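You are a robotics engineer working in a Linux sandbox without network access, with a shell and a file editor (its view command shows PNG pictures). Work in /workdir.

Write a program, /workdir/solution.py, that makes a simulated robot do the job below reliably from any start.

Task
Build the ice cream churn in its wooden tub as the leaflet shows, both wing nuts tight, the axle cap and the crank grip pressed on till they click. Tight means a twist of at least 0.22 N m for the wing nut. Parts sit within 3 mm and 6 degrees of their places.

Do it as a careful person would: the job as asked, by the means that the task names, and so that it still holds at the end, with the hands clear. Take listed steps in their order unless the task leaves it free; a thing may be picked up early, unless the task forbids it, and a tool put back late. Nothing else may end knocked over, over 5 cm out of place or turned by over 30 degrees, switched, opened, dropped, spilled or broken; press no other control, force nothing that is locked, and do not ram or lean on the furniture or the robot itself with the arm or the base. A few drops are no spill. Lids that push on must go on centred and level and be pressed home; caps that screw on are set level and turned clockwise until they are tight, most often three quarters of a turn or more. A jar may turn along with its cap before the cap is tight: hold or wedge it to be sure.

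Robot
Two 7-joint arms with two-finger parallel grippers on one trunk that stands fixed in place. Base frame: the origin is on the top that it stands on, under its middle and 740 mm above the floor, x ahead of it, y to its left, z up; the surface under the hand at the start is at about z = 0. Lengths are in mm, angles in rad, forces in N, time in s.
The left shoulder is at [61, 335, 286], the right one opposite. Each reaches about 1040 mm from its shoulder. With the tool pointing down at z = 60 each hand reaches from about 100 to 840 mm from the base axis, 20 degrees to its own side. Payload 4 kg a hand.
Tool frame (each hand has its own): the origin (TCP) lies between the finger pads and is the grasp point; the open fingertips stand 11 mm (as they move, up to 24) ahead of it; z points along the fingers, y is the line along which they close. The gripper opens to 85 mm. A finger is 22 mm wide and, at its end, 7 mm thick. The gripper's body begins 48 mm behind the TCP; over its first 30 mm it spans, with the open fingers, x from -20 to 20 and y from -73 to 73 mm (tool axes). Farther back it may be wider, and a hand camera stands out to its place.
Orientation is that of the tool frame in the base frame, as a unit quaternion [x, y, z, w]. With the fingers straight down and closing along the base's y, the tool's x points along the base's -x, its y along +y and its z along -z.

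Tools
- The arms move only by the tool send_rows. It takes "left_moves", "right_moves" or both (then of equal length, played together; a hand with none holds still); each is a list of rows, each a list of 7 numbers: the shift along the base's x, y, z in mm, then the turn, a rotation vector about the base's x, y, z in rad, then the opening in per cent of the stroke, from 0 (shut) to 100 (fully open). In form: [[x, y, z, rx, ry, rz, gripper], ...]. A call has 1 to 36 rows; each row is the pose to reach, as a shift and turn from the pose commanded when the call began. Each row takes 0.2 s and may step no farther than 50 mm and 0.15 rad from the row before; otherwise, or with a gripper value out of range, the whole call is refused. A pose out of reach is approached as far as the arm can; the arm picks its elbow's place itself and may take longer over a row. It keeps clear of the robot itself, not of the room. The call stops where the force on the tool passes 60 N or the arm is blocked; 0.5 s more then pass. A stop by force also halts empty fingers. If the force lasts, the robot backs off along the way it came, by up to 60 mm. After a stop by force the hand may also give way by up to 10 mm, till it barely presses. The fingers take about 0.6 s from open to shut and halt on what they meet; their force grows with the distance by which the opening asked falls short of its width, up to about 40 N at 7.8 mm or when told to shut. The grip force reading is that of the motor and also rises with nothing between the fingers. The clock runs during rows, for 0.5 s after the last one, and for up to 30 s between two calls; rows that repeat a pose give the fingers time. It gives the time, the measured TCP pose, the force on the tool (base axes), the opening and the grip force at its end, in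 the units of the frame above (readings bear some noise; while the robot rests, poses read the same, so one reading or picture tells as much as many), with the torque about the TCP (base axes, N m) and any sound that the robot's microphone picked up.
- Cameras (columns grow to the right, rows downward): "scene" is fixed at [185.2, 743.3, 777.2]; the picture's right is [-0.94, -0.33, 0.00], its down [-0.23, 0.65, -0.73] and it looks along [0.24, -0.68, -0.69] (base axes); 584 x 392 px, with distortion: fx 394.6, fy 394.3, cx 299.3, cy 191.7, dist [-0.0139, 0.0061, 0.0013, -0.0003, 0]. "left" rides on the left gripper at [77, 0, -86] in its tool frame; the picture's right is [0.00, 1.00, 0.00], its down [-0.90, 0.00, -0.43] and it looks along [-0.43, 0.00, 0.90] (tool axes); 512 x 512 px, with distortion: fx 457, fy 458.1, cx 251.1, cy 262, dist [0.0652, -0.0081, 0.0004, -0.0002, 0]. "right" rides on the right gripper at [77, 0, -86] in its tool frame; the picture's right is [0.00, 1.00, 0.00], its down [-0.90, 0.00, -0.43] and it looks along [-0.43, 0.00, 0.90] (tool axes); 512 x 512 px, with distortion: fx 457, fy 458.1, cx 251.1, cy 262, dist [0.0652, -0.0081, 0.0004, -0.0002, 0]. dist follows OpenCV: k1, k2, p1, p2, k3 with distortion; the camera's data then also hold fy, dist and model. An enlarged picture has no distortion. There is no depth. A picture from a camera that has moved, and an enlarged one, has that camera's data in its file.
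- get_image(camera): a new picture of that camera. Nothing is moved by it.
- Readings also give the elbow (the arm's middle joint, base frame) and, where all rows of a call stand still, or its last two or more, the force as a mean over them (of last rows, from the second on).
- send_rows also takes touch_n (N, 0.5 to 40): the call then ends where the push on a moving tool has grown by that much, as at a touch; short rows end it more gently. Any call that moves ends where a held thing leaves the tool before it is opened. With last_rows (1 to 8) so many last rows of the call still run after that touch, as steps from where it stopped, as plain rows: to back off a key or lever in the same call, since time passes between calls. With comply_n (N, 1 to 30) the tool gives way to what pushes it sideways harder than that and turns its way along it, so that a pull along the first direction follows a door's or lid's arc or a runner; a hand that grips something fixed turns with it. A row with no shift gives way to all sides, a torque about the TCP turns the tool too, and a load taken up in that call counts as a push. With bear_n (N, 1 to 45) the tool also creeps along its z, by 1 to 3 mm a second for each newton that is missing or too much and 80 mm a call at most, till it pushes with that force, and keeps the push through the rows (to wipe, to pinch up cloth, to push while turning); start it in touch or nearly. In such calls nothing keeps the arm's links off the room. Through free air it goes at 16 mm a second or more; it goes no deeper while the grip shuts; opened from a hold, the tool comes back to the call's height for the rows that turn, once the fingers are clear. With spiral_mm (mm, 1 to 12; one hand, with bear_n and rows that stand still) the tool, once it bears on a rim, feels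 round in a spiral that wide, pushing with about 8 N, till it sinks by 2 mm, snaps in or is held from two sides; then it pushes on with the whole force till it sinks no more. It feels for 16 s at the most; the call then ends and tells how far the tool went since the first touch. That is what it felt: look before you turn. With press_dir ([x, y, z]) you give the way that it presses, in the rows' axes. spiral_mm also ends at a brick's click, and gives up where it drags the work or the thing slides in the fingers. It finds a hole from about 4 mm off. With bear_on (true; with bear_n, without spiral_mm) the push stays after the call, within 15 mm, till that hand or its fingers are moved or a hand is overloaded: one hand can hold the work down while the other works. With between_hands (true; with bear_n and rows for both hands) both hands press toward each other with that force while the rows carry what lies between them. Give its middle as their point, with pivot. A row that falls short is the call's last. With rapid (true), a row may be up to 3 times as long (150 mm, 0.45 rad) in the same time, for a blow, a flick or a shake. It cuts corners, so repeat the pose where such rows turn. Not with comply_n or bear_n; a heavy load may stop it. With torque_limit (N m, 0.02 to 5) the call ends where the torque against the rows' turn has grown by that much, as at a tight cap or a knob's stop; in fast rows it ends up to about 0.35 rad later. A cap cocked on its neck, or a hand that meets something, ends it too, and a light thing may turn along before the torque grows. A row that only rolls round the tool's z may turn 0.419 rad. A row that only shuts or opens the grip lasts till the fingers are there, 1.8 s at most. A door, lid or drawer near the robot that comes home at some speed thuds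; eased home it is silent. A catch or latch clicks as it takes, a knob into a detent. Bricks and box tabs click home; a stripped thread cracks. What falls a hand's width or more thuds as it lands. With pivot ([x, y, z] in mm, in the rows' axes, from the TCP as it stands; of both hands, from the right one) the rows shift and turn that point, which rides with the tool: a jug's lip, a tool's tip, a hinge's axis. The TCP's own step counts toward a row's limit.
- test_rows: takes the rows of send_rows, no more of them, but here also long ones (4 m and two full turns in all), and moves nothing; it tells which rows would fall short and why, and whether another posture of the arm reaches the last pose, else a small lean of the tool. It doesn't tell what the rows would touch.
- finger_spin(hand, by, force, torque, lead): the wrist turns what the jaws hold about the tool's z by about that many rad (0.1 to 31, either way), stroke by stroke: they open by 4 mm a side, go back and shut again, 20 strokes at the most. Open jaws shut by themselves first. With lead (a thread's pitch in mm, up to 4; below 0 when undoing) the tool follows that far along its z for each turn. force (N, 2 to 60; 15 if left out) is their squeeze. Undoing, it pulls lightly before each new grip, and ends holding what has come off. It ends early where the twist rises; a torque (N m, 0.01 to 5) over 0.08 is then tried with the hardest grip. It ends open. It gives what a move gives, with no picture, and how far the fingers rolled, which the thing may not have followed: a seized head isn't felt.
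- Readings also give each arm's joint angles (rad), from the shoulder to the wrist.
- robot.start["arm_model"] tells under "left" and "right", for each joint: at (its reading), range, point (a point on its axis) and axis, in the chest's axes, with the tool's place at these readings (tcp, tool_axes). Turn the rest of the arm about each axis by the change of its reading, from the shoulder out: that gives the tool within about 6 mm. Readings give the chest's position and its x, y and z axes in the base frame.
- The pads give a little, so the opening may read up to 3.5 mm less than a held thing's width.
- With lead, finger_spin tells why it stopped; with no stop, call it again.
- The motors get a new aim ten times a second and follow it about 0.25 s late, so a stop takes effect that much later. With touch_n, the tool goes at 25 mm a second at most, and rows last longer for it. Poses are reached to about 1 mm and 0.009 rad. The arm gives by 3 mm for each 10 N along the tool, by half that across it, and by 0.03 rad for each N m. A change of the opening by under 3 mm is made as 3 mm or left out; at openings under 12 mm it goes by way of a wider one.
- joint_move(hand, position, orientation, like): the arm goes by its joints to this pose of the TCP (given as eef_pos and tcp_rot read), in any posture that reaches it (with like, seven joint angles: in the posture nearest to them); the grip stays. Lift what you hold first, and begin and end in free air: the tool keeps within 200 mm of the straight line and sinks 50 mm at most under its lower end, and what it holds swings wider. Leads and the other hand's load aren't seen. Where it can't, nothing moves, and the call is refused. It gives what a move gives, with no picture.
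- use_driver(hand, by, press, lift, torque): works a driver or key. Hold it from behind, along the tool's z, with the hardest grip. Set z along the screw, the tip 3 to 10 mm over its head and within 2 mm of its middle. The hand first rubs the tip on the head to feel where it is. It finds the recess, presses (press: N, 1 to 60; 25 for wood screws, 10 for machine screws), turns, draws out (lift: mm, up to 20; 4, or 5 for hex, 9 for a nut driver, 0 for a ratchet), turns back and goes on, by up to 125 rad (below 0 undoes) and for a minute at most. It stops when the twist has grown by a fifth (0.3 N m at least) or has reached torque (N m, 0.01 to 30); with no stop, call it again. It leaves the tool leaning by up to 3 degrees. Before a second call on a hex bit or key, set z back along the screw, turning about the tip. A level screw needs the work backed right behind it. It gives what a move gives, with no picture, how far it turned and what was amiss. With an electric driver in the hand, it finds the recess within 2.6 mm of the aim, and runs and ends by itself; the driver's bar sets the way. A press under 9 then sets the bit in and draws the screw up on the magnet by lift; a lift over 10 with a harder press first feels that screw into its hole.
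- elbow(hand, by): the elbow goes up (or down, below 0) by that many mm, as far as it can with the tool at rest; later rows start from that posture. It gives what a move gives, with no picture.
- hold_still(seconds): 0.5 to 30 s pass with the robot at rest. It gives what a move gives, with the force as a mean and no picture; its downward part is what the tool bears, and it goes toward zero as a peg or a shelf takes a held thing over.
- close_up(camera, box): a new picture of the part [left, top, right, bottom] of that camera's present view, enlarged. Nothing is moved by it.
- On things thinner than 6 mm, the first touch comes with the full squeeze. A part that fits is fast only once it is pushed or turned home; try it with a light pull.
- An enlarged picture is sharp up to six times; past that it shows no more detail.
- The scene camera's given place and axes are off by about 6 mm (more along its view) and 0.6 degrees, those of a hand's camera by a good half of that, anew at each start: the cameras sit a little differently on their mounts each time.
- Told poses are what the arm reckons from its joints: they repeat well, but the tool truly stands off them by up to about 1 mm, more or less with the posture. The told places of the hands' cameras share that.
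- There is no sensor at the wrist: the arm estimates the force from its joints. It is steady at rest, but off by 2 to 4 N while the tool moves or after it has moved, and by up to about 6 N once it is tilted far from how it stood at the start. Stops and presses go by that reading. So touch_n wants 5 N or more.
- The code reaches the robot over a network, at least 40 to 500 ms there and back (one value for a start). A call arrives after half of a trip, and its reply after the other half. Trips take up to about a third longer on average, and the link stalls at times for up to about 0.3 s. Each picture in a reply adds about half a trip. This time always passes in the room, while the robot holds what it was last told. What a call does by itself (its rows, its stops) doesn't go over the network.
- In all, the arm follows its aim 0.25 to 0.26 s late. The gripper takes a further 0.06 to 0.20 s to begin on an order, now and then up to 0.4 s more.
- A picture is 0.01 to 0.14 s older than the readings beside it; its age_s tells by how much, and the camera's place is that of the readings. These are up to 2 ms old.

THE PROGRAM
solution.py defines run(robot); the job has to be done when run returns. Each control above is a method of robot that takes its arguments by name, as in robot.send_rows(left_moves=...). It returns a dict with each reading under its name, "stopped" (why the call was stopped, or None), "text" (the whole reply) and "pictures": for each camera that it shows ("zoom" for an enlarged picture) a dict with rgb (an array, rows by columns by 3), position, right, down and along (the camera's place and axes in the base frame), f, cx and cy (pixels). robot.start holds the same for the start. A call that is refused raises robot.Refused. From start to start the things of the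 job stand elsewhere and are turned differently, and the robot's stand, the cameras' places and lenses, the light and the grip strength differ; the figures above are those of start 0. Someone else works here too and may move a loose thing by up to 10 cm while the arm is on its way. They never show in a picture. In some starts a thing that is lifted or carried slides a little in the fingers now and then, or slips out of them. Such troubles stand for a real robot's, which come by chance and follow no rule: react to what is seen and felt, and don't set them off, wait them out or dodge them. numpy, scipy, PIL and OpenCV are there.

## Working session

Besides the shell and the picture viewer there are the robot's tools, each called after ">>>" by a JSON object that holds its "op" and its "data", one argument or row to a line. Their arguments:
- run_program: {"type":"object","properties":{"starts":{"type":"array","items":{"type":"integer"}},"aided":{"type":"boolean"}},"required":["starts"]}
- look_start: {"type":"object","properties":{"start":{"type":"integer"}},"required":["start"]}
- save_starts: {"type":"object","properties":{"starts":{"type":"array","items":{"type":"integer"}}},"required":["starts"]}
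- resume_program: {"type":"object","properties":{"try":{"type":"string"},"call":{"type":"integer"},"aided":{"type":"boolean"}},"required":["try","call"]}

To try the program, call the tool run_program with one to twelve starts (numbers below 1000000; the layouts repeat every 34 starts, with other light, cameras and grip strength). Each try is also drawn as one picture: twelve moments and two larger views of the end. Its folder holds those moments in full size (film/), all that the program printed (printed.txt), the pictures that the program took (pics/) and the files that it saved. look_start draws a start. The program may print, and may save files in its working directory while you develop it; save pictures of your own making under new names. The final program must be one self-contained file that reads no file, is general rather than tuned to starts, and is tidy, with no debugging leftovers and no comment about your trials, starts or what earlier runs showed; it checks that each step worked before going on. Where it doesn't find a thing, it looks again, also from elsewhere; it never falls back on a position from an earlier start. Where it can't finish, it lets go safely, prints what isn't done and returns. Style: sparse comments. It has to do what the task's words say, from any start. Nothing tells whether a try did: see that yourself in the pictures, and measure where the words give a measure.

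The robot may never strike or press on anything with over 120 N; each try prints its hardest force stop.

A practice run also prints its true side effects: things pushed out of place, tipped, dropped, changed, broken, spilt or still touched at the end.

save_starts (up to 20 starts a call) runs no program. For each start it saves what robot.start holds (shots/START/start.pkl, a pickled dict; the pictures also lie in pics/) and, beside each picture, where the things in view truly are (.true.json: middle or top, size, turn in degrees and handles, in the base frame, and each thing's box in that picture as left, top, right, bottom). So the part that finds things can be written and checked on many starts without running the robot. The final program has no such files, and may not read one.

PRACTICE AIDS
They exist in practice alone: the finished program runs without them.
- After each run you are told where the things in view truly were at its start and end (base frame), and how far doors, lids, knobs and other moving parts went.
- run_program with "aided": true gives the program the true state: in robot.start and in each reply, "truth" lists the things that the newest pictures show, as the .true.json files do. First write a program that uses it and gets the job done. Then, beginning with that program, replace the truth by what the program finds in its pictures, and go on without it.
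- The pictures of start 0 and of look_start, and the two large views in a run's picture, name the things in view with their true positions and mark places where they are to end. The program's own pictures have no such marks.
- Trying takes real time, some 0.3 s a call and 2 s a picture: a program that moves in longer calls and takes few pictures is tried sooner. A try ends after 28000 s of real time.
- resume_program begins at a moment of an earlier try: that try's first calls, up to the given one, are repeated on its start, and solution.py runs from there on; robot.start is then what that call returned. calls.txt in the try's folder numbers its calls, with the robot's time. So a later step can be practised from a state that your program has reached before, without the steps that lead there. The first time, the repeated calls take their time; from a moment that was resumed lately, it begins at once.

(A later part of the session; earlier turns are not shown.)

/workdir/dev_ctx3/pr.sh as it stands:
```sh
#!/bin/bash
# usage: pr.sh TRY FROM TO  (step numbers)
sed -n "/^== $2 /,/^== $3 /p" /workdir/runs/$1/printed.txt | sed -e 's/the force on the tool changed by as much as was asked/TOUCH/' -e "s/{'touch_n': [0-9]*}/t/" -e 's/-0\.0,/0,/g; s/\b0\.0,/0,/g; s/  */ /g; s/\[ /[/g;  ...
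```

>>> {"op": "run_program", "data": {
  "starts": [27,28,29,30,31,32,33,0,1,5,6,8],
  "aided": true
}}

```text
start 27: the program ran to its end; ended at 1238 s after 772 calls; force stops 0; side effects: none; picture: runs/036_start27/film.png
truly, at the start (base frame, mm): freezer block middle [529.0, 281.0, 66.0], turned 67.0 degrees; freezer block middle [558.0, 462.0, 66.0], turned 56.0 degrees; cream can middle [353.0, 298.0, 64.0], turned -101.0 degrees; churn paddle middle [330.0, -152.0, 86.0], turned 137.0 degrees; clear churn cover middle [352.0, 518.0, 11.0], turned 132.0 degrees; churn bridge middle [639.0, -197.0, 26.0], turned 46.0 degrees; brass bush middle [544.0, 204.0, 9.0], turned -158.0 degrees; small gear middle [195.0, 340.0, 5.0], turned 114.0 degrees; large gear middle [508.0, 39.0, 11.0], turned 46.0 degrees; crank arm middle [474.0, -264.0, 15.0], turned 170.0 degrees; wing nut middle [462.0, 321.0, 9.0], turned -1.0 degrees; wing nut middle [312.0, -271.0, 9.0], turned -84.0 degrees; axle cap middle [128.0, 9.0, 8.0], turned -45.0 degrees; wooden crank grip middle [154.0, 66.0, 12.0], turned -83.0 degrees; churn tub middle [345.0, 100.0, 90.0], turned -90.0 degrees; leaflet middle [745.0, 162.0, 133.0], turned -92.0 degrees
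truly, at the end (base frame, mm): freezer block middle [411.0, 100.0, 78.0], turned 90.0 degrees; freezer block middle [279.0, 100.0, 78.0], turned 90.0 degrees; cream can middle [345.0, 100.0, 76.0], turned -147.0 degrees; churn paddle middle [345.0, 100.0, 102.0], turned 89.0 degrees; clear churn cover middle [345.0, 101.0, 145.0], turned -1.0 degrees; churn bridge middle [345.0, 101.0, 185.0], turned -90.0 degrees; brass bush middle [345.0, 101.0, 169.0], turned 157.0 degrees; small gear middle [345.0, 101.0, 183.0], turned -1.0 degrees; large gear middle [345.0, 52.0, 189.0], turned -89.0 degrees; crank arm middle [344.0, 24.0, 206.0], turned -91.0 degrees; wing nut middle [344.0, -12.0, 179.0], turned 26.0 degrees; wing nut middle [344.0, 212.0, 179.0], turned 57.0 degrees; axle cap middle [345.0, 52.0, 209.0], turned -121.0 degrees; wooden crank grip middle [343.0, -11.0, 219.0], turned 98.0 degrees
done

start 28: the program ran to its end; ended at 1291 s after 781 calls; force stops 0; side effects: none; picture: runs/036_start28/film.png
truly, at the start (base frame, mm): freezer block middle [264.0, 153.0, 66.0], turned 6.0 degrees; freezer block middle [215.0, 198.0, 66.0], turned 63.0 degrees; cream can middle [276.0, 4.0, 64.0], turned -65.0 degrees; churn paddle middle [497.0, -87.0, 86.0], turned 35.0 degrees; clear churn cover middle [80.0, 141.0, 11.0], turned -124.0 degrees; churn bridge middle [663.0, -315.0, 26.0], turned 125.0 degrees; brass bush middle [121.0, -183.0, 9.0], turned 162.0 degrees; small gear middle [458.0, 26.0, 5.0], turned -149.0 degrees; large gear middle [654.0, -479.0, 11.0], turned -2.0 degrees; crank arm middle [446.0, -430.0, 15.0], turned 104.0 degrees; wing nut middle [334.0, 108.0, 9.0], turned 46.0 degrees; wing nut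 middle [570.0, -379.0, 9.0], turned 133.0 degrees; axle cap middle [420.0, -561.0, 8.0], turned 44.0 degrees; wooden crank grip middle [756.0, -161.0, 12.0], turned 70.0 degrees; leaflet middle [605.0, 84.0, 133.0], turned -46.0 degrees; churn tub middle [350.0, -216.0, 90.0], turned -45.0 degrees
truly, at the end (base frame, mm): freezer block middle [303.0, -262.0, 78.0], turned -45.0 degrees; freezer block middle [396.0, -168.0, 78.0], turned -45.0 degrees; cream can middle [350.0, -215.0, 76.0], turned -140.0 degrees; churn paddle middle [350.0, -215.0, 102.0], turned -46.0 degrees; clear churn cover middle [350.0, -214.0, 145.0], turned 173.0 degrees; churn bridge middle [350.0, -215.0, 185.0], turned -45.0 degrees; small gear middle [350.0, -215.0, 183.0], turned 134.0 degrees; large gear middle [384.0, -249.0, 189.0], turned -133.0 degrees; crank arm middle [404.0, -269.0, 206.0], turned -46.0 degrees; wing nut middle [429.0, -294.0, 179.0], turned 85.0 degrees; wing nut middle [270.0, -137.0, 179.0], turned -56.0 degrees; axle cap middle [384.0, -249.0, 209.0], turned 75.0 degrees; wooden crank grip middle [428.0, -294.0, 219.0], turned -51.0 degrees
done

start 29: the program ran to its end; ended at 1360 s after 805 calls; force stops 0; side effects: none; picture: runs/036_start29/film.png
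truly, at the start (base frame, mm): freezer block middle [585.0, 112.0, 66.0], turned -123.0 degrees; freezer block middle [166.0, 98.0, 66.0], turned 170.0 degrees; cream can middle [366.0, 118.0, 64.0], turned 21.0 degrees; churn paddle middle [519.0, -73.0, 86.0], turned 178.0 degrees; clear churn cover middle [329.0, 304.0, 11.0], turned 160.0 degrees; churn bridge middle [384.0, -530.0, 26.0], turned 155.0 degrees; brass bush middle [542.0, 224.0, 9.0], turned 38.0 degrees; small gear middle [476.0, 111.0, 5.0], turned 74.0 degrees; large gear middle [170.0, -420.0, 11.0], turned 164.0 degrees; crank arm middle [388.0, -301.0, 15.0], turned -173.0 degrees; wing nut middle [214.0, -235.0, 9.0], turned -133.0 degrees; wing nut middle [285.0, -348.0, 9.0], turned -157.0 degrees; axle cap middle [180.0, -146.0, 8.0], turned 164.0 degrees; wooden crank grip middle [275.0, -277.0, 12.0], turned 94.0 degrees; churn tub middle [345.0, -100.0, 90.0], turned -90.0 degrees; leaflet middle [733.0, -98.0, 133.0], turned -89.0 degrees
truly, at the end (base frame, mm): freezer block middle [412.0, -99.0, 78.0], turned -90.0 degrees; freezer block middle [278.0, -100.0, 78.0], turned 90.0 degrees; cream can middle [345.0, -99.0, 76.0], turned -23.0 degrees; churn paddle middle [345.0, -100.0, 102.0], turned 91.0 degrees; clear churn cover middle [346.0, -99.0, 145.0], turned 158.0 degrees; churn bridge middle [345.0, -101.0, 185.0], turned -90.0 degrees; brass bush middle [346.0, -100.0, 169.0], turned -22.0 degrees; small gear middle [345.0, -100.0, 183.0], turned 3.0 degrees; large gear middle [345.0, -150.0, 189.0], turned -90.0 degrees; crank arm middle [344.0, -177.0, 206.0], turned -92.0 degrees; wing nut middle [345.0, -212.0, 179.0], turned 20.0 degrees; wing nut middle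 [345.0, 12.0, 179.0], turned -154.0 degrees; axle cap middle [345.0, -149.0, 209.0], turned 150.0 degrees; wooden crank grip middle [343.0, -213.0, 219.0], turned -23.0 degrees
Trouble: [970s] the large gear left the fingers.
done

start 30: the program ran to its end; ended at 1241 s after 767 calls; force stops 0; side effects: none; picture: runs/036_start30/film.png
truly, at the start (base frame, mm): freezer block middle [537.0, 195.0, 66.0], turned -87.0 degrees; freezer block middle [540.0, 87.0, 66.0], turned -7.0 degrees; cream can middle [544.0, 336.0, 64.0], turned -174.0 degrees; churn paddle middle [204.0, -215.0, 86.0], turned -68.0 degrees; clear churn cover middle [464.0, 470.0, 11.0], turned 86.0 degrees; churn bridge middle [519.0, -182.0, 26.0], turned -84.0 degrees; brass bush middle [490.0, 213.0, 9.0], turned -25.0 degrees; small gear middle [174.0, 273.0, 5.0], turned 8.0 degrees; large gear middle [539.0, 15.0, 11.0], turned 166.0 degrees; crank arm middle [312.0, -171.0, 15.0], turned -101.0 degrees; wing nut middle [207.0, -16.0, 9.0], turned 111.0 degrees; wing nut middle [442.0, -67.0, 9.0], turned 173.0 degrees; axle cap middle [601.0, -230.0, 8.0], turned 160.0 degrees; wooden crank grip middle [380.0, -278.0, 12.0], turned 0.0 degrees; churn tub middle [345.0, 100.0, 90.0], turned -90.0 degrees
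truly, at the end (base frame, mm): freezer block middle [412.0, 100.0, 78.0], turned -90.0 degrees; freezer block middle [280.0, 100.0, 78.0], turned -90.0 degrees; cream can middle [345.0, 101.0, 76.0], turned 95.0 degrees; churn paddle middle [345.0, 101.0, 102.0], turned -93.0 degrees; clear churn cover middle [346.0, 101.0, 145.0], turned -19.0 degrees; churn bridge middle [345.0, 101.0, 185.0], turned -90.0 degrees; small gear middle [345.0, 102.0, 183.0], turned -92.0 degrees; large gear middle [345.0, 52.0, 189.0], turned 2.0 degrees; crank arm middle [345.0, 25.0, 206.0], turned -90.0 degrees; wing nut middle [345.0, -12.0, 179.0], turned -152.0 degrees; wing nut middle [345.0, 212.0, 179.0], turned -124.0 degrees; axle cap middle [345.0, 52.0, 209.0], turned 130.0 degrees; wooden crank grip middle [346.0, -11.0, 219.0], turned -143.0 degrees
done

start 31: the program ran to its end; ended at 1513 s after 878 calls; force stops 0; side effects: none; picture: runs/036_start31/film.png
truly, at the start (base frame, mm): freezer block middle [373.0, 425.0, 66.0], turned -158.0 degrees; freezer block middle [207.0, 318.0, 66.0], turned -52.0 degrees; cream can middle [536.0, 265.0, 64.0], turned -96.0 degrees; churn paddle middle [354.0, -341.0, 86.0], turned 15.0 degrees; clear churn cover middle [405.0, 295.0, 11.0], turned 103.0 degrees; churn bridge middle [462.0, -40.0, 26.0], turned -83.0 degrees; brass bush middle [211.0, 254.0, 9.0], turned -127.0 degrees; small gear middle [282.0, 215.0, 5.0], turned -99.0 degrees; large gear middle [255.0, -178.0, 11.0], turned 77.0 degrees; crank arm middle [118.0, -67.0, 15.0], turned -14.0 degrees; wing nut middle [436.0, 172.0, 9.0], turned -37.0 degrees; wing nut middle [56.0, -220.0, 9.0], turned -35.0 degrees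; axle cap middle [428.0, -207.0, 8.0], turned 170.0 degrees; wooden crank grip middle [129.0, 95.0, 12.0], turned 119.0 degrees; churn tub middle [295.0, 50.0, 90.0], turned -90.0 degrees; leaflet middle [699.0, 50.0, 133.0], turned -90.0 degrees
truly, at the end (base frame, mm): freezer block middle [360.0, 51.0, 78.0], turned 90.0 degrees; freezer block middle [229.0, 50.0, 78.0], turned -90.0 degrees; cream can middle [296.0, 50.0, 76.0], turned 174.0 degrees; churn paddle middle [296.0, 50.0, 102.0], turned 94.0 degrees; clear churn cover middle [296.0, 50.0, 145.0], turned 90.0 degrees; churn bridge middle [296.0, 49.0, 185.0], turned -90.0 degrees; brass bush middle [296.0, 50.0, 169.0], turned -131.0 degrees; small gear middle [296.0, 50.0, 183.0], turned 179.0 degrees; large gear middle [296.0, 0.0, 189.0], turned -90.0 degrees; crank arm middle [295.0, -27.0, 206.0], turned -92.0 degrees; wing nut middle [295.0, -62.0, 179.0], turned 14.0 degrees; wing nut middle [295.0, 162.0, 179.0], turned -133.0 degrees; axle cap middle [296.0, 1.0, 209.0], turned 140.0 degrees; wooden crank grip middle [294.0, -62.0, 219.0], turned 21.0 degrees
Trouble: [380s] the cover is not where it was.
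Trouble: [1270s] the crank grip needs another grasp.
done

start 32: the program ran to its end; ended at 2134 s after 898 calls; force stops 0; side effects: none; picture: runs/036_start32/film.png
truly, at the start (base frame, mm): freezer block middle [271.0, 64.0, 66.0], turned -120.0 degrees; freezer block middle [-33.0, 88.0, 66.0], turned -2.0 degrees; cream can middle [224.0, -41.0, 64.0], turned -37.0 degrees; churn paddle middle [641.0, -507.0, 86.0], turned 67.0 degrees; clear churn cover middle [98.0, 199.0, 11.0], turned -148.0 degrees; churn bridge middle [553.0, -341.0, 26.0], turned 35.0 degrees; brass bush middle [232.0, -353.0, 9.0], turned -175.0 degrees; small gear middle [156.0, -143.0, 5.0], turned 150.0 degrees; large gear middle [741.0, -242.0, 11.0], turned 58.0 degrees; crank arm middle [527.0, -137.0, 15.0], turned 156.0 degrees; wing nut middle [390.0, -86.0, 9.0], turned -48.0 degrees; wing nut middle [149.0, -264.0, 9.0], turned 144.0 degrees; axle cap middle [465.0, -603.0, 8.0], turned 56.0 degrees; wooden crank grip middle [363.0, -588.0, 12.0], turned -101.0 degrees; leaflet middle [566.0, 59.0, 133.0], turned -49.0 degrees; churn tub middle [350.0, -216.0, 90.0], turned -45.0 degrees
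truly, at the end (base frame, mm): freezer block middle [397.0, -169.0, 78.0], turned 135.0 degrees; freezer block middle [304.0, -261.0, 78.0], turned -45.0 degrees; cream can middle [351.0, -215.0, 76.0], turned -114.0 degrees; churn paddle middle [351.0, -215.0, 102.0], turned -166.0 degrees; clear churn cover middle [350.0, -215.0, 145.0], turned -150.0 degrees; churn bridge middle [349.0, -215.0, 186.0], turned -45.0 degrees; brass bush middle [232.0, -353.0, 9.0], turned -175.0 degrees; small gear middle [156.0, -143.0, 5.0], turned 150.0 degrees; large gear middle [741.0, -242.0, 11.0], turned 58.0 degrees; crank arm middle [527.0, -137.0, 15.0], turned 156.0 degrees; wing nut middle [388.0, -92.0, 9.0], turned -121.0 degrees; wing nut middle [149.0, -264.0, 9.0], turned 144.0 degrees; axle cap middle [465.0, -603.0, 8.0], turned 56.0 degrees
Trouble: [402s] the bridge is not where it was.
Trouble: [516s] the wing nut left the fingers.
Trouble: [634s] the hand fell short of the wing nut.
Trouble: [646s] the hand fell short of the wing nut.
Trouble: [659s] the fingers met something at the wing nut.
Trouble: [805s] the hand fell short of the wing nut.
Trouble: [818s] the hand fell short of the wing nut.
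Trouble: [830s] the hand fell short of the wing nut.
Trouble: [843s] the fingers met something at the wing nut.
Trouble: [990s] the wing nut is not where it was.
Trouble: [1017s] the wing nut can't be taken from where it is.
Trouble: [1463s] the fingers missed the wing nut.
Trouble: [1611s] the wing nut is not where it was.
Trouble: [1694s] the wing nut can't be taken from where it is.
Trouble: [2120s] not found: wing nut.
Trouble: [2120s] the wing nut could not be built in.
gave up ['the wing nut', 'the wing nut']

start 33: the program ran to its end; ended at 1325 s after 848 calls; force stops 0; side effects: none; picture: runs/036_start33/film.png
truly, at the start (base frame, mm): freezer block middle [720.0, 59.0, 66.0], turned 69.0 degrees; freezer block middle [810.0, -102.0, 66.0], turned 62.0 degrees; cream can middle [665.0, -156.0, 64.0], turned 85.0 degrees; churn paddle middle [423.0, 307.0, 86.0], turned -125.0 degrees; clear churn cover middle [942.0, -125.0, 11.0], turned 42.0 degrees; churn bridge middle [248.0, -264.0, 26.0], turned -168.0 degrees; brass bush middle [573.0, -188.0, 9.0], turned 66.0 degrees; small gear middle [731.0, 222.0, 5.0], turned -105.0 degrees; large gear middle [500.0, -175.0, 11.0], turned 78.0 degrees; crank arm middle [348.0, -145.0, 15.0], turned 134.0 degrees; wing nut middle [798.0, 64.0, 9.0], turned 161.0 degrees; wing nut middle [262.0, -22.0, 9.0], turned -6.0 degrees; axle cap middle [413.0, 180.0, 8.0], turned 173.0 degrees; wooden crank grip middle [344.0, -38.0, 12.0], turned -26.0 degrees; churn tub middle [550.0, 5.0, 90.0], turned -180.0 degrees; leaflet middle [646.0, -364.0, 133.0], turned -179.0 degrees
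truly, at the end (base frame, mm): freezer block middle [551.0, -62.0, 78.0], turned 0.0 degrees; freezer block middle [552.0, 72.0, 78.0], turned 180.0 degrees; cream can middle [551.0, 4.0, 76.0], turned 86.0 degrees; churn paddle middle [551.0, 3.0, 102.0], turned -179.0 degrees; clear churn cover middle [552.0, 4.0, 145.0], turned 12.0 degrees; churn bridge middle [551.0, 5.0, 185.0], turned 180.0 degrees; small gear middle [551.0, 3.0, 183.0], turned 174.0 degrees; large gear middle [502.0, 5.0, 189.0], turned -88.0 degrees; crank arm middle [474.0, 6.0, 206.0], turned 179.0 degrees; wing nut middle [663.0, 5.0, 179.0], turned 53.0 degrees; wing nut middle [439.0, 6.0, 179.0], turned 28.0 degrees; axle cap middle [502.0, 5.0, 209.0], turned 173.0 degrees; wooden crank grip middle [439.0, 6.0, 219.0], turned 113.0 degrees
done

start 0: the program ran to its end; ended at 1333 s after 770 calls; force stops 0; side effects: none; picture: runs/036_start0/film.png
truly, at the start (base frame, mm): freezer block middle [344.0, 179.0, 66.0], turned -44.0 degrees; freezer block middle [521.0, 70.0, 66.0], turned 139.0 degrees; cream can middle [574.0, 232.0, 64.0], turned 108.0 degrees; churn paddle middle [353.0, -324.0, 86.0], turned 41.0 degrees; clear churn cover middle [497.0, 381.0, 11.0], turned -126.0 degrees; churn bridge middle [397.0, -189.0, 26.0], turned -164.0 degrees; brass bush middle [310.0, 238.0, 9.0], turned 68.0 degrees; small gear middle [160.0, 89.0, 5.0], turned -150.0 degrees; large gear middle [124.0, -125.0, 11.0], turned 83.0 degrees; crank arm middle [670.0, -255.0, 15.0], turned -89.0 degrees; wing nut middle [412.0, 230.0, 9.0], turned -136.0 degrees; wing nut middle [551.0, -16.0, 9.0], turned 139.0 degrees; axle cap middle [165.0, -213.0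, 8.0], turned -150.0 degrees; wooden crank grip middle [259.0, -310.0, 12.0], turned -33.0 degrees; churn tub middle [345.0, 0.0, 90.0], turned -90.0 degrees; leaflet middle [749.0, 36.0, 133.0], turned -90.0 degrees
truly, at the end (base frame, mm): freezer block middle [280.0, 0.0, 78.0], turned -90.0 degrees; freezer block middle [413.0, 0.0, 78.0], turned 90.0 degrees; cream can middle [346.0, 0.0, 76.0], turned 107.0 degrees; churn paddle middle [346.0, 0.0, 102.0], turned 90.0 degrees; clear churn cover middle [346.0, 1.0, 145.0], turned -128.0 degrees; churn bridge middle [346.0, 1.0, 185.0], turned -90.0 degrees; brass bush middle [347.0, 1.0, 169.0], turned 22.0 degrees; small gear middle [346.0, 1.0, 183.0], turned 89.0 degrees; large gear middle [346.0, -48.0, 189.0], turned -89.0 degrees; crank arm middle [346.0, -76.0, 206.0], turned -91.0 degrees; wing nut middle [345.0, -111.0, 179.0], turned -170.0 degrees; wing nut middle [345.0, 113.0, 179.0], turned -138.0 degrees; axle cap middle [346.0, -48.0, 209.0], turned -150.0 degrees; wooden crank grip middle [345.0, -111.0, 219.0], turned -146.0 degrees
Trouble: [1084s] the crank grip needs another grasp.
done

start 1: the program ran to its end; ended at 1361 s after 866 calls; force stops 0; side effects: none; picture: runs/036_start1/film.png
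truly, at the start (base frame, mm): freezer block middle [497.0, 102.0, 66.0], turned -147.0 degrees; freezer block middle [106.0, 197.0, 66.0], turned -13.0 degrees; cream can middle [354.0, 242.0, 64.0], turned -103.0 degrees; churn paddle middle [285.0, -223.0, 86.0], turned 173.0 degrees; churn bridge middle [494.0, -296.0, 26.0], turned 152.0 degrees; small gear middle [514.0, 357.0, 5.0], turned 49.0 degrees; large gear middle [142.0, -174.0, 11.0], turned 107.0 degrees; crank arm middle [494.0, -100.0, 15.0], turned 72.0 degrees; wing nut middle [485.0, 210.0, 9.0], turned -108.0 degrees; wing nut middle [162.0, -274.0, 9.0], turned 29.0 degrees; axle cap middle [403.0, -160.0, 8.0], turned 110.0 degrees; wooden crank grip middle [225.0, -326.0, 12.0], turned -64.0 degrees; churn tub middle [345.0, 0.0, 90.0], turned -90.0 degrees; leaflet middle [704.0, 84.0, 133.0], turned -78.0 degrees
truly, at the end (base frame, mm): freezer block middle [414.0, 3.0, 78.0], turned -88.0 degrees; freezer block middle [281.0, -1.0, 78.0], turned -88.0 degrees; cream can middle [349.0, 0.0, 76.0], turned -86.0 degrees; churn paddle middle [349.0, 0.0, 102.0], turned 94.0 degrees; clear churn cover middle [349.0, 0.0, 145.0], turned 2.0 degrees; churn bridge middle [348.0, 1.0, 185.0], turned -89.0 degrees; brass bush middle [349.0, 1.0, 169.0], turned -111.0 degrees; small gear middle [349.0, 0.0, 183.0], turned -92.0 degrees; large gear middle [349.0, -48.0, 189.0], turned -88.0 degrees; crank arm middle [349.0, -76.0, 206.0], turned -90.0 degrees; wing nut middle [350.0, -112.0, 179.0], turned -60.0 degrees; wing nut middle [344.0, 112.0, 179.0], turned 38.0 degrees; axle cap middle [349.0, -48.0, 209.0], turned 91.0 degrees; wooden crank grip middle [349.0, -111.0, 219.0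], turned -94.0 degrees
Trouble: [1136s] the axle cap is not where it was.
done

start 5: the program ran to its end; ended at 1461 s after 890 calls; force stops 0; side effects: none; picture: runs/036_start5/film.png
truly, at the start (base frame, mm): freezer block middle [764.0, -225.0, 66.0], turned -178.0 degrees; freezer block middle [564.0, -219.0, 66.0], turned -25.0 degrees; cream can middle [792.0, -67.0, 64.0], turned 174.0 degrees; churn paddle middle [354.0, -15.0, 86.0], turned -175.0 degrees; clear churn cover middle [950.0, 63.0, 11.0], turned -130.0 degrees; churn bridge middle [242.0, -236.0, 26.0], turned -175.0 degrees; brass bush middle [681.0, -167.0, 9.0], turned -169.0 degrees; small gear middle [741.0, 44.0, 5.0], turned 50.0 degrees; large gear middle [237.0, 52.0, 11.0], turned -147.0 degrees; crank arm middle [240.0, 248.0, 15.0], turned 117.0 degrees; wing nut middle [693.0, -227.0, 9.0], turned 88.0 degrees; wing nut middle [227.0, -135.0, 9.0], turned -104.0 degrees; axle cap middle [353.0, 66.0, 8.0], turned -121.0 degrees; wooden crank grip middle [133.0, -12.0, 12.0], turned -100.0 degrees; churn tub middle [550.0, 5.0, 90.0], turned -180.0 degrees; leaflet middle [578.0, -384.0, 133.0], turned 179.0 degrees
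truly, at the end (base frame, mm): freezer block middle [551.0, -60.0, 78.0], turned 179.0 degrees; freezer block middle [551.0, 70.0, 78.0], turned 0.0 degrees; cream can middle [550.0, 5.0, 76.0], turned 108.0 degrees; churn paddle middle [550.0, 5.0, 102.0], turned 180.0 degrees; clear churn cover middle [550.0, 5.0, 145.0], turned -83.0 degrees; churn bridge middle [551.0, 5.0, 185.0], turned -180.0 degrees; small gear middle [550.0, 5.0, 183.0], turned -93.0 degrees; large gear middle [502.0, 5.0, 189.0], turned 1.0 degrees; crank arm middle [474.0, 5.0, 206.0], turned -180.0 degrees; wing nut middle [662.0, 5.0, 179.0], turned -129.0 degrees; wing nut middle [438.0, 6.0, 179.0], turned 39.0 degrees; axle cap middle [502.0, 5.0, 209.0], turned -92.0 degrees; wooden crank grip middle [439.0, 5.0, 219.0], turned -25.0 degrees
Trouble: [234s] something is under the cream can.
Trouble: [257s] something is under the cream can.
Trouble: [264s] something is under the cream can.
Trouble: [278s] something is under the cream can.
done

start 6: the program ran to its end; ended at 1596 s after 817 calls; force stops 0; side effects: none; picture: runs/036_start6/film.png
truly, at the start (base frame, mm): freezer block middle [105.0, 149.0, 66.0], turned -179.0 degrees; freezer block middle [161.0, 219.0, 66.0], turned 80.0 degrees; cream can middle [214.0, -44.0, 64.0], turned -56.0 degrees; churn paddle middle [511.0, -97.0, 86.0], turned 5.0 degrees; clear churn cover middle [81.0, -120.0, 11.0], turned -54.0 degrees; churn bridge middle [672.0, -337.0, 26.0], turned -68.0 degrees; brass bush middle [319.0, 107.0, 9.0], turned -148.0 degrees; small gear middle [194.0, -266.0, 5.0], turned 165.0 degrees; large gear middle [574.0, -475.0, 11.0], turned -14.0 degrees; crank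 arm middle [328.0, -477.0, 15.0], turned -140.0 degrees; wing nut middle [157.0, 93.0, 9.0], turned 102.0 degrees; axle cap middle [315.0, -585.0, 8.0], turned 90.0 degrees; wooden crank grip middle [491.0, -400.0, 12.0], turned -31.0 degrees; leaflet middle [548.0, 123.0, 133.0], turned -43.0 degrees; churn tub middle [350.0, -216.0, 90.0], turned -45.0 degrees
truly, at the end (base frame, mm): freezer block middle [397.0, -169.0, 78.0], turned 135.0 degrees; freezer block middle [303.0, -261.0, 78.0], turned -45.0 degrees; cream can middle [350.0, -215.0, 76.0], turned -130.0 degrees; churn paddle middle [351.0, -215.0, 102.0], turned -45.0 degrees; clear churn cover middle [351.0, -214.0, 145.0], turned -68.0 degrees; churn bridge middle [350.0, -215.0, 185.0], turned -45.0 degrees; brass bush middle [351.0, -215.0, 169.0], turned -158.0 degrees; small gear middle [351.0, -215.0, 183.0], turned 134.0 degrees; large gear middle [384.0, -249.0, 189.0], turned -135.0 degrees; crank arm middle [403.0, -269.0, 206.0], turned -46.0 degrees; wing nut middle [429.0, -295.0, 179.0], turned 83.0 degrees; wing nut middle [271.0, -136.0, 179.0], turned 109.0 degrees; axle cap middle [384.0, -249.0, 209.0], turned -166.0 degrees; wooden crank grip middle [428.0, -295.0, 219.0], turned -173.0 degrees
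Trouble: [1309s] there is no place for the crank grip.
done

start 8: the program ran to its end; ended at 1626 s after 628 calls; force stops 0; side effects: none; picture: runs/036_start8/film.png
truly, at the start (base frame, mm): freezer block middle [735.0, -161.0, 66.0], turned 90.0 degrees; freezer block middle [947.0, -267.0, 66.0], turned 39.0 degrees; cream can middle [580.0, -180.0, 64.0], turned 14.0 degrees; churn paddle middle [277.0, 169.0, 86.0], turned 111.0 degrees; clear churn cover middle [797.0, -49.0, 11.0], turned -98.0 degrees; churn bridge middle [192.0, -163.0, 26.0], turned 122.0 degrees; brass bush middle [716.0, 51.0, 9.0], turned 135.0 degrees; small gear middle [793.0, -221.0, 5.0], turned 51.0 degrees; large gear middle [358.0, -10.0, 11.0], turned -41.0 degrees; crank arm middle [452.0, -224.0, 15.0], turned 4.0 degrees; wing nut middle [465.0, 179.0, 9.0], turned 105.0 degrees; wing nut middle [437.0, -160.0, 9.0], turned -108.0 degrees; axle cap middle [484.0, -126.0, 8.0], turned -91.0 degrees; wooden crank grip middle [323.0, -97.0, 12.0], turned 125.0 degrees; leaflet middle [509.0, -394.0, 133.0], turned -177.0 degrees; churn tub middle [550.0, 5.0, 90.0], turned -180.0 degrees
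truly, at the end (base frame, mm): freezer block middle [550.0, -60.0, 78.0], turned 179.0 degrees; freezer block middle [954.0, -198.0, 66.0], turned -8.0 degrees; cream can middle [580.0, -180.0, 64.0], turned 14.0 degrees; churn paddle middle [277.0, 169.0, 86.0], turned 111.0 degrees; clear churn cover middle [797.0, -49.0, 11.0], turned -98.0 degrees; churn bridge middle [192.0, -163.0, 26.0], turned 122.0 degrees; small gear middle [793.0, -221.0, 5.0], turned 51.0 degrees; large gear middle [358.0, -10.0, 11.0], turned -41.0 degrees; crank arm middle [452.0, -224.0, 15.0], turned 4.0 degrees; wing nut middle [465.0, 179.0, 9.0], turned 105.0 degrees; wing nut middle [437.0, -160.0, 9.0], turned -108.0 degrees; axle cap middle [484.0, -126.0, 8.0], turned -91.0 degrees; wooden crank grip middle [323.0, -97.0, 12.0], turned 125.0 degrees
Trouble: [269s] the fingers missed the freezer block.
Trouble: [336s] the fingers missed the freezer block.
Trouble: [402s] the fingers missed the freezer block.
Trouble: [457s] the freezer block needs another grasp.
Trouble: [473s] the freezer block is not where it was.
Trouble: [528s] the fingers missed the freezer block.
Trouble: [849s] not found: freezer block.
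Trouble: [1178s] not found: freezer block.
Trouble: [1290s] the freezer block is not where it was.
Trouble: [1616s] not found: freezer block.
Trouble: [1616s] the freezer block could not be built in.
gave up ['the freezer block', 'the cream can']
```

```bash
cd /workdir; grep -h evidence runs/036_*/log.txt | paste - - | awk '{print $2,$3,$4,$7,$8}' | sort | tr '\n' ';'; echo; cat dev/pr.sh; bash dev/pr.sh 036_start8 1 2 200 | head -70
```

```text
bridge 0.792 n=1314 0.623 n=1310;bridge 0.800 n=1321 0.625 n=1317;bridge 0.805 n=1310 0.627 n=1306;bridge 0.813 n=1315 0.646 n=1312;bridge 0.815 n=1311 0.642 n=1307;bridge 0.817 n=1316 0.633 n=1320;bridge 0.821 n=1305 0.647 n=1301;bridge 0.825 n=1312 0.649 n=1307;bridge 0.828 n=1314 0.649 n=1312;bridge 0.829 n=1302 0.652 n=1312;bridge 0.834 n=1313 0.651 n=1312;paddle 0.528 n=611 0.187 n=648;paddle 0.534 n=610 0.181 n=648;paddle 0.541 n=612 0.187 n=651;paddle 0.561 n=646 0.222 n=617;paddle 0.572 n=649 0.222 n=620;paddle 0.580 n=657 0.251 n=613;paddle 0.585 n=651 0.220 n=621;paddle 0.586 n=650 0.262 n=606;paddle 0.591 n=647 0.248 n=608;paddle 0.599 n=645 0.227 n=620;paddle 0.601 n=653 0.288 n=603;
#!/bin/bash
# usage: pr.sh TRY FROM TO [width]  (step numbers; FROM=-1 for the survey)
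f=/workdir/runs/$1/log.txt
if [ $2 = -1 ]; then sed -n "1,/^== $3 /p" $f; else sed -n "/^== $2 /,/^== $3 /p" $f; fi | sed -e 's/the force on the tool changed by as much as was asked/TOUCH/' -e "s/{'touch_n': [0-9]*}/t/" -e "s/{'torque_limit': [0-9.]*}/tq/" -e 's/-0\.0,/0,/g; s/\b0\.0,/0,/g; s/-0\. /0 /g; s/\. / /g; s/  */ /g; s/\[ /[/g; s/, /,/g; s/ \]/]/g' | cut -c1-${4:-200}
== 1 freezer block
187 #108 shove r [0,0,0,0.0] tcp=[515.7 57.3 397.3] F=[0.1,-1.2,1.5] w=0.0 
197 #111 shove r [29.4,0.2,-34.2,-0.0] t tcp=[930.5 -306.7 22.9] F=[0.4,-0.1,0.4] w=0.0 
201 #112 shove r [0,83.8,0.2,0.0] t tcp=[931 -221.8 23.5] F=[0.6,-0.4,-0.4] w=0.0 
203 #113 back_off r [0,0,0,0.0] tcp=[931.2 -222.2 24.3] F=[-0.1,0.1,1.6] w=7.6 
205 #114 back_off r [-15.5,0.3,18.6,0.0] tcp=[915.5 -222.4 42] F=[0.2,-0.3,0.1] w=8.0 
212 #115 lift_clear r [-0.1,0,139.8,0.0] t tcp=[915.3 -222.5 182.2] F=[0.1,-0.1,0.1] w=8.0 
 scan right [880 -192 266.] 1
 [49] confirm freezerblock d=[0.3 -0.3 0 0 0 0.4] sc=0.89>0.89/69 at [952 -199.2 0 0 0 -9.2] true-est=[0 -0.8 0.5] yaw=-9.0 tilt=0
 rel=1.21 of 5 lean=0
225 #121 look_from r [0,0,0,0.0] tcp=[861.5 -215.6 248.1] F=[0.9,0,-0.2] w=85.3 
 [50] identify/examine freezer block ok=True seed=[952 -199 65.] rank=18.3 rel=1.02 at [951.8 -199.5 0 0 0 -10.4] lean=0 true-est=[0.2 -0.5 0.5] yaw=-9.0 tilt=0 16s
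 scanned 18.4 s; missing []
 plan freezer block right cost=6.2 w=22 tilt=34/34 from [952 -199 0 0 0 -10.] to [248 34 0 0 0 -30.] cpu=46
253 #128 approach r [0,0,0,0.0] tcp=[878.1 -290 233.8] F=[-0.3,-0.6,-0.1] w=38.4 
 [51] locate_approach freezerblock d=[0.5 -0.4 0 0 0 1.1] sc=0.79>0.89/121 at [952.2 -199.9 0 0 0 -9.3] true-est=[-0.2 -0.1 0.5] yaw=-9.0 tilt=0
 rel=1.18
265 #132 approach r [1.3,-1.1,-81.2,0.0] tcp=[920 -194.7 72.9] F=[-0.4,-0.1,1.1] w=38.4 
 [52] approach freezerblock d=[0 0 0 0 0 0.] sc=0.91>0.91/80 at [952.2 -199.8 0 0 0 -9.2] true-est=[-0.2 -0.2 0.5] yaw=-9.0 tilt=0
268 #134 approach r [23.6,-3.8,-35.0,-0.0] t tcp=[943.2 -198.6 38] F=[0.2,-0.3,-0.4] w=38.4 
269 #135 pick r [0,0,0,0.0] tcp=[943.1 -198.3 37.5] F=[-0.5,-0.2,0.8] w=26.9 
!! TROUBLE Missed the fingers missed the freezer block ['build','advance','pick','pick']
270 #136 back_off r [0,0,0,0.0] tcp=[943.1 -198.2 37.2] F=[-0.5,0.2,0.2] w=34.4 
272 #137 back_off r [-13.7,2.4,19.6,-0.0] tcp=[929.3 -196.4 57.6] F=[0.6,-0.3,-0.3] w=34.4 
274 #138 lift_clear r [-0.4,-0.2,30.2,-0.0] t tcp=[929.6 -196.2 88.1] F=[0.2,0.3,-0.6] w=34.4 
 scan right [885 -195 266.] 1
 [53] confirm freezerblock d=[0.3 -0.3 0 0 0 -0.2] sc=0.88>0.90/69 at [952.4 -198.6 0 0 0 -9.3] true-est=[0.6 -1.4 0.5] yaw=-9.0 tilt=0
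 rel=1.07 of 4 lean=0
292 #147 look_from r [0,0,0,0.0] tcp=[862.4 -215.3 248.1] F=[-0.3,0.2,0.4] w=85.3 
 [54] identify/examine freezer block ok=True seed=[953 -199 65.] rank=18.2 rel=1.02 at [952.5 -198.9 0 0 0 -11.7] lean=0 true-est=[0.5 -1.1 0.5] yaw=-9.0 tilt=0 16s
 scanned 18.1 s; missing []
 plan freezer block right cost=10.3 w=22 tilt=34/34 from [953 -199 0 0 0 -12.] to [248 34 0 0 0 -30.] cpu=65
320 #154 approach r [0,0,0,0.0] tcp=[856.6 -138.5 235.9] F=[-0.8,0.7,0.4] w=38.0 
 [55] locate_approach freezerblock d=[0.3 -0.2 0 0 0 2.7] sc=0.57>0.89/121 at [952.8 -199.1 0 0 0 -9] true-est=[0.2 -0.9 0.5] yaw=-9.0 tilt=0
 rel=1.19
331 #157 approach r [1.1,-1.9,-81.7,0.0] tcp=[920.5 -194.3 72] F=[-0.2,0.9,0.5] w=38.0 
 [56] approach freezerblock d=[0 0 0 0 0 0.3] sc=0.86>0.90/78 at [952.7 -199.1 0 0 0 -8.7] true-est=[0.3 -0.9 0.5] yaw=-9.0 tilt=0
334 #159 approach r [23.5,-3.6,-34.3,0.0] t tcp=[944.3 -197.7 38.5] F=[-0.2,-0.3,0.1] w=38.0 
336 #160 pick r [0,0,0,0.0] tcp=[944.2 -198.2 37.5] F=[-1.2,0.1,0.9] w=27.5 
!! TROUBLE Missed the fingers missed the freezer block ['build','advance','pick','pick']
337 #161 back_off r [0,0,0,0.0] tcp=[944.2 -198.2 37.5] F=[-0.9,0,0.4] w=35.3 
338 #162 back_off r [-13.4,1.8,19.7,0.0] tcp=[930.4 -196.1 57.4] F=[0.2,0.2,-0.1] w=35.3 
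340 #163 lift_clear r [-0.2,-0.1,30.0,0.0] t tcp=[930.7 -196.3 87.6] F=[0.9,-0.6,-0.3] w=35.3 
 scan right [886 -194 267.] 1
 [57] confirm freezerblock d=[0.1 -0.2 0 0 0 -0.1] sc=0.90>0.92/69 at [952.7 -198.2 0 0 0 -9] true-est=[0.3 -0.8 0.5] yaw=-9.0 tilt=0
 rel=0.97 of 4 lean=0
359 #172 look_from r [0,0,0,0.0] tcp=[862.3 -215 248.3] F=[0.9,0.2,0.3] w=85.3 
 [58] identify/examine freezer block ok=True seed=[953 -198 65.] rank=18.4 rel=1.03 at [952.7 -198.4 0 0 0 -11.2] lean=0 true-est=[0.3 -0.6 0.5] yaw=-9.0 tilt=0 15s
 scanned 17.6 s; missing []
 plan freezer block right cost=14.3 w=22 tilt=34/34 from [953 -198 0 0 0 169.] to [248 34 0 0 0 150.] cpu=83
386 #179 approach r [0,0,0,0.0] tcp=[857.7 -138.2 235.8] F=[0.2,-1.2,-1.1] w=37.6 
 [59] locate_approach freezerblock d=[0.1 -0.4 0 0 0 2.5] sc=0.43>0.86/121 at [952.8 -198.9 0 0 0 171.2] true-est=[0.2 -0.1 0.5] yaw=-9.0 tilt=0
 rel=1.14
398 #182 approach r [1.1,-1.8,-81.4,0.0] tcp=[921.2 -194.2 72.9] F=[0,-1.0,-0.4] w=37.6 
 [60] approach freezerblock d=[0.2 -0.1 0 0 0 0.1] sc=0.90>0.91/80 at [953 -198.9 0 0 0 171.3] true-est=[0 -0.1 0.5] yaw=-9.0 tilt=0
400 #184 approach r [23.4,-3.6,-34.9,-0.0] t tcp=[944.3 -197.9 37.9] F=[-0.2,-0.5,-1.2] w=37.6 
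402 #185 pick r [0,0,0,0.0] tcp=[944.1 -197.7 37.6] F=[-0.1,-0.2,-1.4] w=27.9 
!! TROUBLE Missed the fingers missed the freezer block ['build','advance','pick','pick']
404 #186 back_off r [0,0,0,0.0] tcp=[944.2 -197.7 37.6] F=[-0.4,-0.6,-1.3] w=35.7 
405 #187 back_off r [-13.4,1.9,19.9,-0.0] tcp=[930.3 -195.6 57.6] F=[1.1,1.1,0.1] w=35.7 
407 #188 lift_clear r [-0.3,0,30.1,0.0] t tcp=[930.6 -195.4 87.9] F=[0,-0.2,-0.3] w=35.7 
 scan right [886 -194 267.] 1
 [61] confirm freezerblock d=[0.2 -0.3 0 0 0 0] sc=0.87>0.92/69 at [952.9 -198.1 0 0 0 -9.2] true-est=[0.1 -0.9 0.5] yaw=-9.0 tilt=0
 rel=0.84 of 5 lean=0
426 #197 look_from r [0,0,0,0.0] tcp=[863.1 -214.3 248.2] F=[0.4,-0.5,0.8] w=85.3 
 [62] identify/examine freezer block ok=True seed=[953 -198 65.] rank=12.0 rel=0.68 at [952 -197.9 131 -12.9 -179.5 0] lean=180 true-est=[1 -1.1 0.5] yaw=-9.0 tilt=0 14s
 scanned 16.3 s; missing []
 plan freezer block right cost=5.7 w=22 tilt=54/36 from [952 -198 131 -13 -180 -0.] to [305 2 25 -24 -88 -23.] cpu=100
452 #204 approach r [0,0,0,0.0] tcp=[857.4 -138.1 235.7] F=[0.3,-0.7,-0.9] w=38.4 
 [63] locate_approach freezerblock d=[1.9 3.8 0 0 0 9.6] sc=0.75>0.76/115 at [953.9 -194.2 131 2.2 -180 0] true-est=[-0.9 -4.8 0.5] yaw=-9.0 tilt=0
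```

```bash
cd /workdir; bash dev/pr.sh 036_start32 6 7 210 | head -75
```

```text
== 6 wing nut
 plan wing nut right cost=4.7 w=37 tilt=0/0 from [389 -86 0 0 0 -48.] to [235 -6 0 0 0 0.] cpu=92
506 #279 approach r [0,0,0,0.0] tcp=[256.3 -189.2 390.8] F=[-2.9,1.2,-0.5] w=52.8 
 [88] locate_approach wingnut d=[2 -0.1 0 0 0 -0.1] sc=0.03>0.52/230 at [390.7 -85.9 0 0 0 -48.2] true-est=[-0.7 -0.1 0] yaw=-48.0 tilt=0
 rel=1.04
510 #282 approach r [12.1,16.9,-68.0,-0.0] tcp=[390.7 -86 71] F=[-2.9,1.9,-1.8] w=53.3 
 [89] approach wingnut d=[0 0 -0.3 0 0 0] sc=0.33>0.36/244 at [390.7 -85.9 -0.3 0 0 -48.2] true-est=[-0.7 -0.1 0.3] yaw=-48.0 tilt=0
513 #284 approach r [0.1,0.1,-42.0,-0.0] t tcp=[390.9 -85.8 31.8] F=[-3.3,1.2,9.1] w=52.8 
515 #285 pick r [0,0,0,0.0] tcp=[391.1 -85.7 31.7] F=[-3.4,1.1,9.8] w=36.7 
516 #286 lift_clear r [0.2,0.1,31.2,0.0] t part=[390.4 -86.1 7.3] F=[-2.5,1.5,-0.7] w=3.6 the held thing left the tool 
!! TROUBLE Lost the wing nut left the fingers ['glide','rows','call','call']
517 #287 back_off r [0,0,0,0.0] tcp=[390.4 -86.1 39] F=[-2.6,1.5,-0.7] w=12.0 
518 #288 back_off r [-0.1,-0.1,23.9,0.0] tcp=[390.2 -86 63.4] F=[-0.4,0.7,0.2] w=12.0 
520 #289 lift_clear r [0,0.1,30.2,0.0] t tcp=[389.9 -86.2 93.1] F=[-1.2,1.1,0.7] w=12.0 
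526 #292 look_from r [0,0,0,0.0] tcp=[299.4 -296.1 390.7] F=[-0.9,0.6,-1.9] w=84.7 
 [90] marked [[308.0,-250.0,76.0],[324.0,-290.0,28.0]]
 [91] identify/search_churn wing nut ok=False seed=[308 -250 76.] rank=2.6 rel=0.38 at [302.4 -242.5 95.1 -20.6 -94.8 90.4] lean=84 true-est=[-147 -15.2 -87] yaw=144.0 tilt=0 15s
 [92] identify/search_churn wing nut ok=False seed=[324 -290 28.] rank=0.5 rel=0.11 at [320.3 -278.7 55.4 150.5 89 -36.3] lean=156 true-est=[-168.3 16.8 -38.1] yaw=144.0 tilt=0 16s
 scan right [365 -104 271.] 1
 [93] confirm wingnut d=[0.1 -0.4 18 154.3 -92.7 0] sc=0.44>0.68/208 at [390.6 -86.3 18 88.8 -156.6 0] true-est=[0.4 1.3 0] yaw=-121.0 tilt=0
 rel=1.17 of 8 lean=180
 [94] confirm wingnut d=[5.9 -1.5 8 45 110.1 117.5] sc=0.05>0.32/159 at [502 -139.7 8 11.8 106.9 97.5] true-est=[-115.6 47 1] yaw=-121.0 tilt=0
 rel=0.28 of 7 lean=90
 [95] confirm wingnut d=[2.2 -2.2 0 0 0 -0.7] sc=0.17>0.24/75 at [410.9 -153.1 0 0 0 -42.3] true-est=[-19.9 68.1 0] yaw=-121.0 tilt=0
 rel=0.14 of 7 lean=0
 [96] confirm wingnut d=[-0.6 -0.3 0 0 0 -75.4] sc=0.07>0.15/204 at [489.4 -121.2 0 0 0 -56.1] true-est=[-98.4 36.2 0] yaw=-121.0 tilt=0
 rel=0.34 of 7 lean=0
 [97] identify/examine wing nut ok=True seed=[391 -87 10.] rank=10.9 rel=0.76 at [390.5 -85.9 0 0 0 -120.3] lean=0 true-est=[0.5 0.9 0] yaw=-121.0 tilt=0 15s
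 scanned 23.8 s; missing []
 plan wing nut right cost=3.5 w=16 tilt=0/0 from [391 -86 0 0 0 -120.] to [235 -6 0 0 0 -120.] cpu=148
626 #324 approach r [0,0,0,0.0] tcp=[391.9 -37.6 161.8] F=[-2.7,-0.6,0.8] w=32.4 
 [98] locate_approach wingnut d=[0.4 0.4 0 0 0 -0.5] sc=0.33>0.51/220 at [391 -85.6 0 0 0 -120.8] true-est=[0 0.6 0] yaw=-121.0 tilt=0
 rel=1.01
631 #327 approach r [4.8,19.6,-68.1,-0.0] tcp=[390.6 -85.7 69.1] F=[-1.2,0,1.9] w=32.4 
 [99] approach wingnut d=[0 0.1 0.5 0 0 0.2] sc=0.37>0.42/221 at [391 -85.5 0.5 0 0 -120.6] true-est=[0 0.5 -0.5] yaw=-121.0 tilt=0
634 #329 approach r [0.3,0.3,-41.9,-0.0] t tcp=[390.6 -86 31.5] F=[-4.7,-0.7,10.6] w=32.4 
!! TROUBLE Trouble the hand fell short of the wing nut ['advance','pick','pick','approach']
635 #330 back_off r [0,0,0,0.0] tcp=[390.4 -85.9 31.4] F=[-1.8,0.2,0.4] w=40.3 
636 #331 back_off r [-0.3,-0.1,25.2,0.0] tcp=[390.6 -85.3 52.7] F=[-0.8,1.3,0.3] w=40.3 
638 #332 lift_clear r [-0.1,0.1,30.2,0.0] t tcp=[390.4 -85.3 82.3] F=[-0.9,0.7,-1.4] w=40.3 
 plan wing nut right cost=7.4 w=16 tilt=0/0 from [391 -85 0 0 0 59.] to [235 -6 0 0 0 60.] cpu=149
640 #333 approach r [0,0,0,0.0] tcp=[390.4 -85.3 82.1] F=[-0.9,0.7,-1.4] w=32.4 
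 [100] locate_approach wingnut d=[-0.2 -0.2 0 0 0 -0.1] sc=0.42>0.51/220 at [390.8 -85.7 0 0 0 59.2] true-est=[0.2 0.7 0] yaw=-121.0 tilt=0
 rel=1.03
643 #337 approach r [4.4,19.3,-68.1,-0.0] tcp=[391.1 -85.3 68.3] F=[-1.5,0.4,0.1] w=32.4 
 [101] approach wingnut d=[0.1 0 -0.3 0 0 0.1] sc=0.28>0.37/223 at [390.9 -85.7 -0.3 0 0 59.3] true-est=[0.1 0.7 0.3] yaw=-121.0 tilt=0
646 #339 approach r [0,-0.3,-41.5,0.0] t tcp=[390.5 -86.3 31.8] F=[-3.8,0,9.5] w=32.4 
!! TROUBLE Trouble the hand fell short of the wing nut ['advance','pick','pick','approach']
648 #340 back_off r [0,0,0,0.0] tcp=[390.5 -86.2 31.7] F=[-2.4,1.6,0.2] w=40.3 
649 #341 back_off r [-0.1,-0.1,25.2,0.0] tcp=[390.9 -85.4 53.4] F=[-1.6,2.7,-0.4] w=40.3 
651 #342 lift_clear r [0.1,0.3,30.4,-0.0] t tcp=[390.6 -85.2 83.4] F=[-3.4,1.4,0.1] w=40.3 
 plan wing nut right cost=11.4 w=16 tilt=0/0 from [391 -86 0 0 0 -121.] to [235 -6 0 0 0 -120.] cpu=149
652 #343 approach r [0,0,0,0.0] tcp=[390.5 -85.2 82.9] F=[-3.5,1.4,0.1] w=32.4 
 [102] locate_approach wingnut d=[-0.3 -0.1 0 0 0 -0.1] sc=0.43>0.52/220 at [390.6 -85.8 0 0 0 -120.7] true-est=[0.4 0.8 0] yaw=-121.0 tilt=0
 rel=1.04
656 #347 approach r [4.4,19.3,-67.8,-0.0] tcp=[391.2 -85.5 69.4] F=[-3.0,2.7,0.5] w=32.4 
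 [103] approach wingnut d=[0.1 0 -0.3 0 0 0.2] sc=0.31>0.39/223 at [390.7 -85.8 -0.3 0 0 -120.6] true-est=[0.3 0.8 0.3] yaw=-121.0 tilt=0
659 #349 approach r [-0.2,-0.1,-42.2,0.0] t tcp=[390.8 -85.8 31.8] F=[-2.1,1.0,2.4] w=32.4 TOUCH 
!! TROUBLE Missed the fingers met something at the wing nut ['advance','pick','pick','approach']
660 #350 back_off r [0,0,0,0.0] tcp=[390.8 -85.8 31.8] F=[-2.1,0.8,1.8] w=40.3 
661 #351 back_off r [0.1,0.1,24.0,0.0] tcp=[390.8 -86 56] F=[-2.8,1.4,1.7] w=40.3 
663 #352 lift_clear r [0.1,-0.1,30.1,-0.0] t tcp=[390.4 -86 85.9] F=[-1.7,1.9,-1.0] w=40.3 
669 #355 look_from r [0,0,0,0.0] tcp=[299.3 -296.4 390.9] F=[-0.2,2.4,-1.3] w=85.2 
 [104] marked [[292.0,-234.0,84.0],[364.0,-274.0,108.0],[308.0,-194.0,28.0]]
 [105] identify/search_churn wing nut ok=False seed=[292 -234 84.] rank=2.5 rel=0.40 at [305.6 -244 96.7 46.3 -83.9 24] lean=95 true-est=[-150.2 -13.7 -86.9] yaw=144.0 tilt=0 16s
 [106] identify/search_churn wing nut ok=False seed=[364 -274 108.] rank=1.5 rel=0.19 at [362.9 -274 108.7 -86 -8 29.5] lean=85 true-est=[31.7 180.8 -100.5] yaw=-121.0 tilt=0 16s
 [107] identify/search_churn wing nut ok=False seed=[308 -194 28.] rank=0.8 rel=0.10 at [302.8 -208.3 42.3 9.5 23.7 -93.2] lean=23 true-est=[86.9 126.6 -41.6] yaw=-121.0 tilt=0 16s
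 scan right [365 -103 271.] 1
 [108] confirm wingnut d=[0.1 -0.5 18 154.4 -92.5 0] sc=0.40>0.67/208 at [390.3 -86.2 18 88.8 -156.6 0] true-est=[0.7 1.2 0] yaw=-121.0 tilt=0
 rel=1.18 of 8 lean=180
 [109] confirm wingnut d=[-2.6 3.8 8 -74.4 -96.8 -121.5] sc=0.06>0.27/184 at [491.3 -133.2 8 43.5 109.5 115.9] true-est=[-105.1 40.6 1] yaw=-121.0 tilt=0
 rel=0.26 of 7 lean=90
 [110] confirm wingnut d=[0.3 -13.8 -12.5 128.1 -94.8 61.6] sc=0.02>0.45/40 at [415.7 -164.7 5.5 -47.5 34.2 143.9] true-est=[-20.7 75.1 -3] yaw=-121.0 tilt=0
 rel=0.10 of 6 lean=43
 [111] confirm wingnut d=[0.9 -0.5 0 0 0 10.5] sc=0.11>0.15/202 at [489.6 -121.4 0 0 0 -56.3] true-est=[-98.6 36.4 0] yaw=-121.0 tilt=0
```

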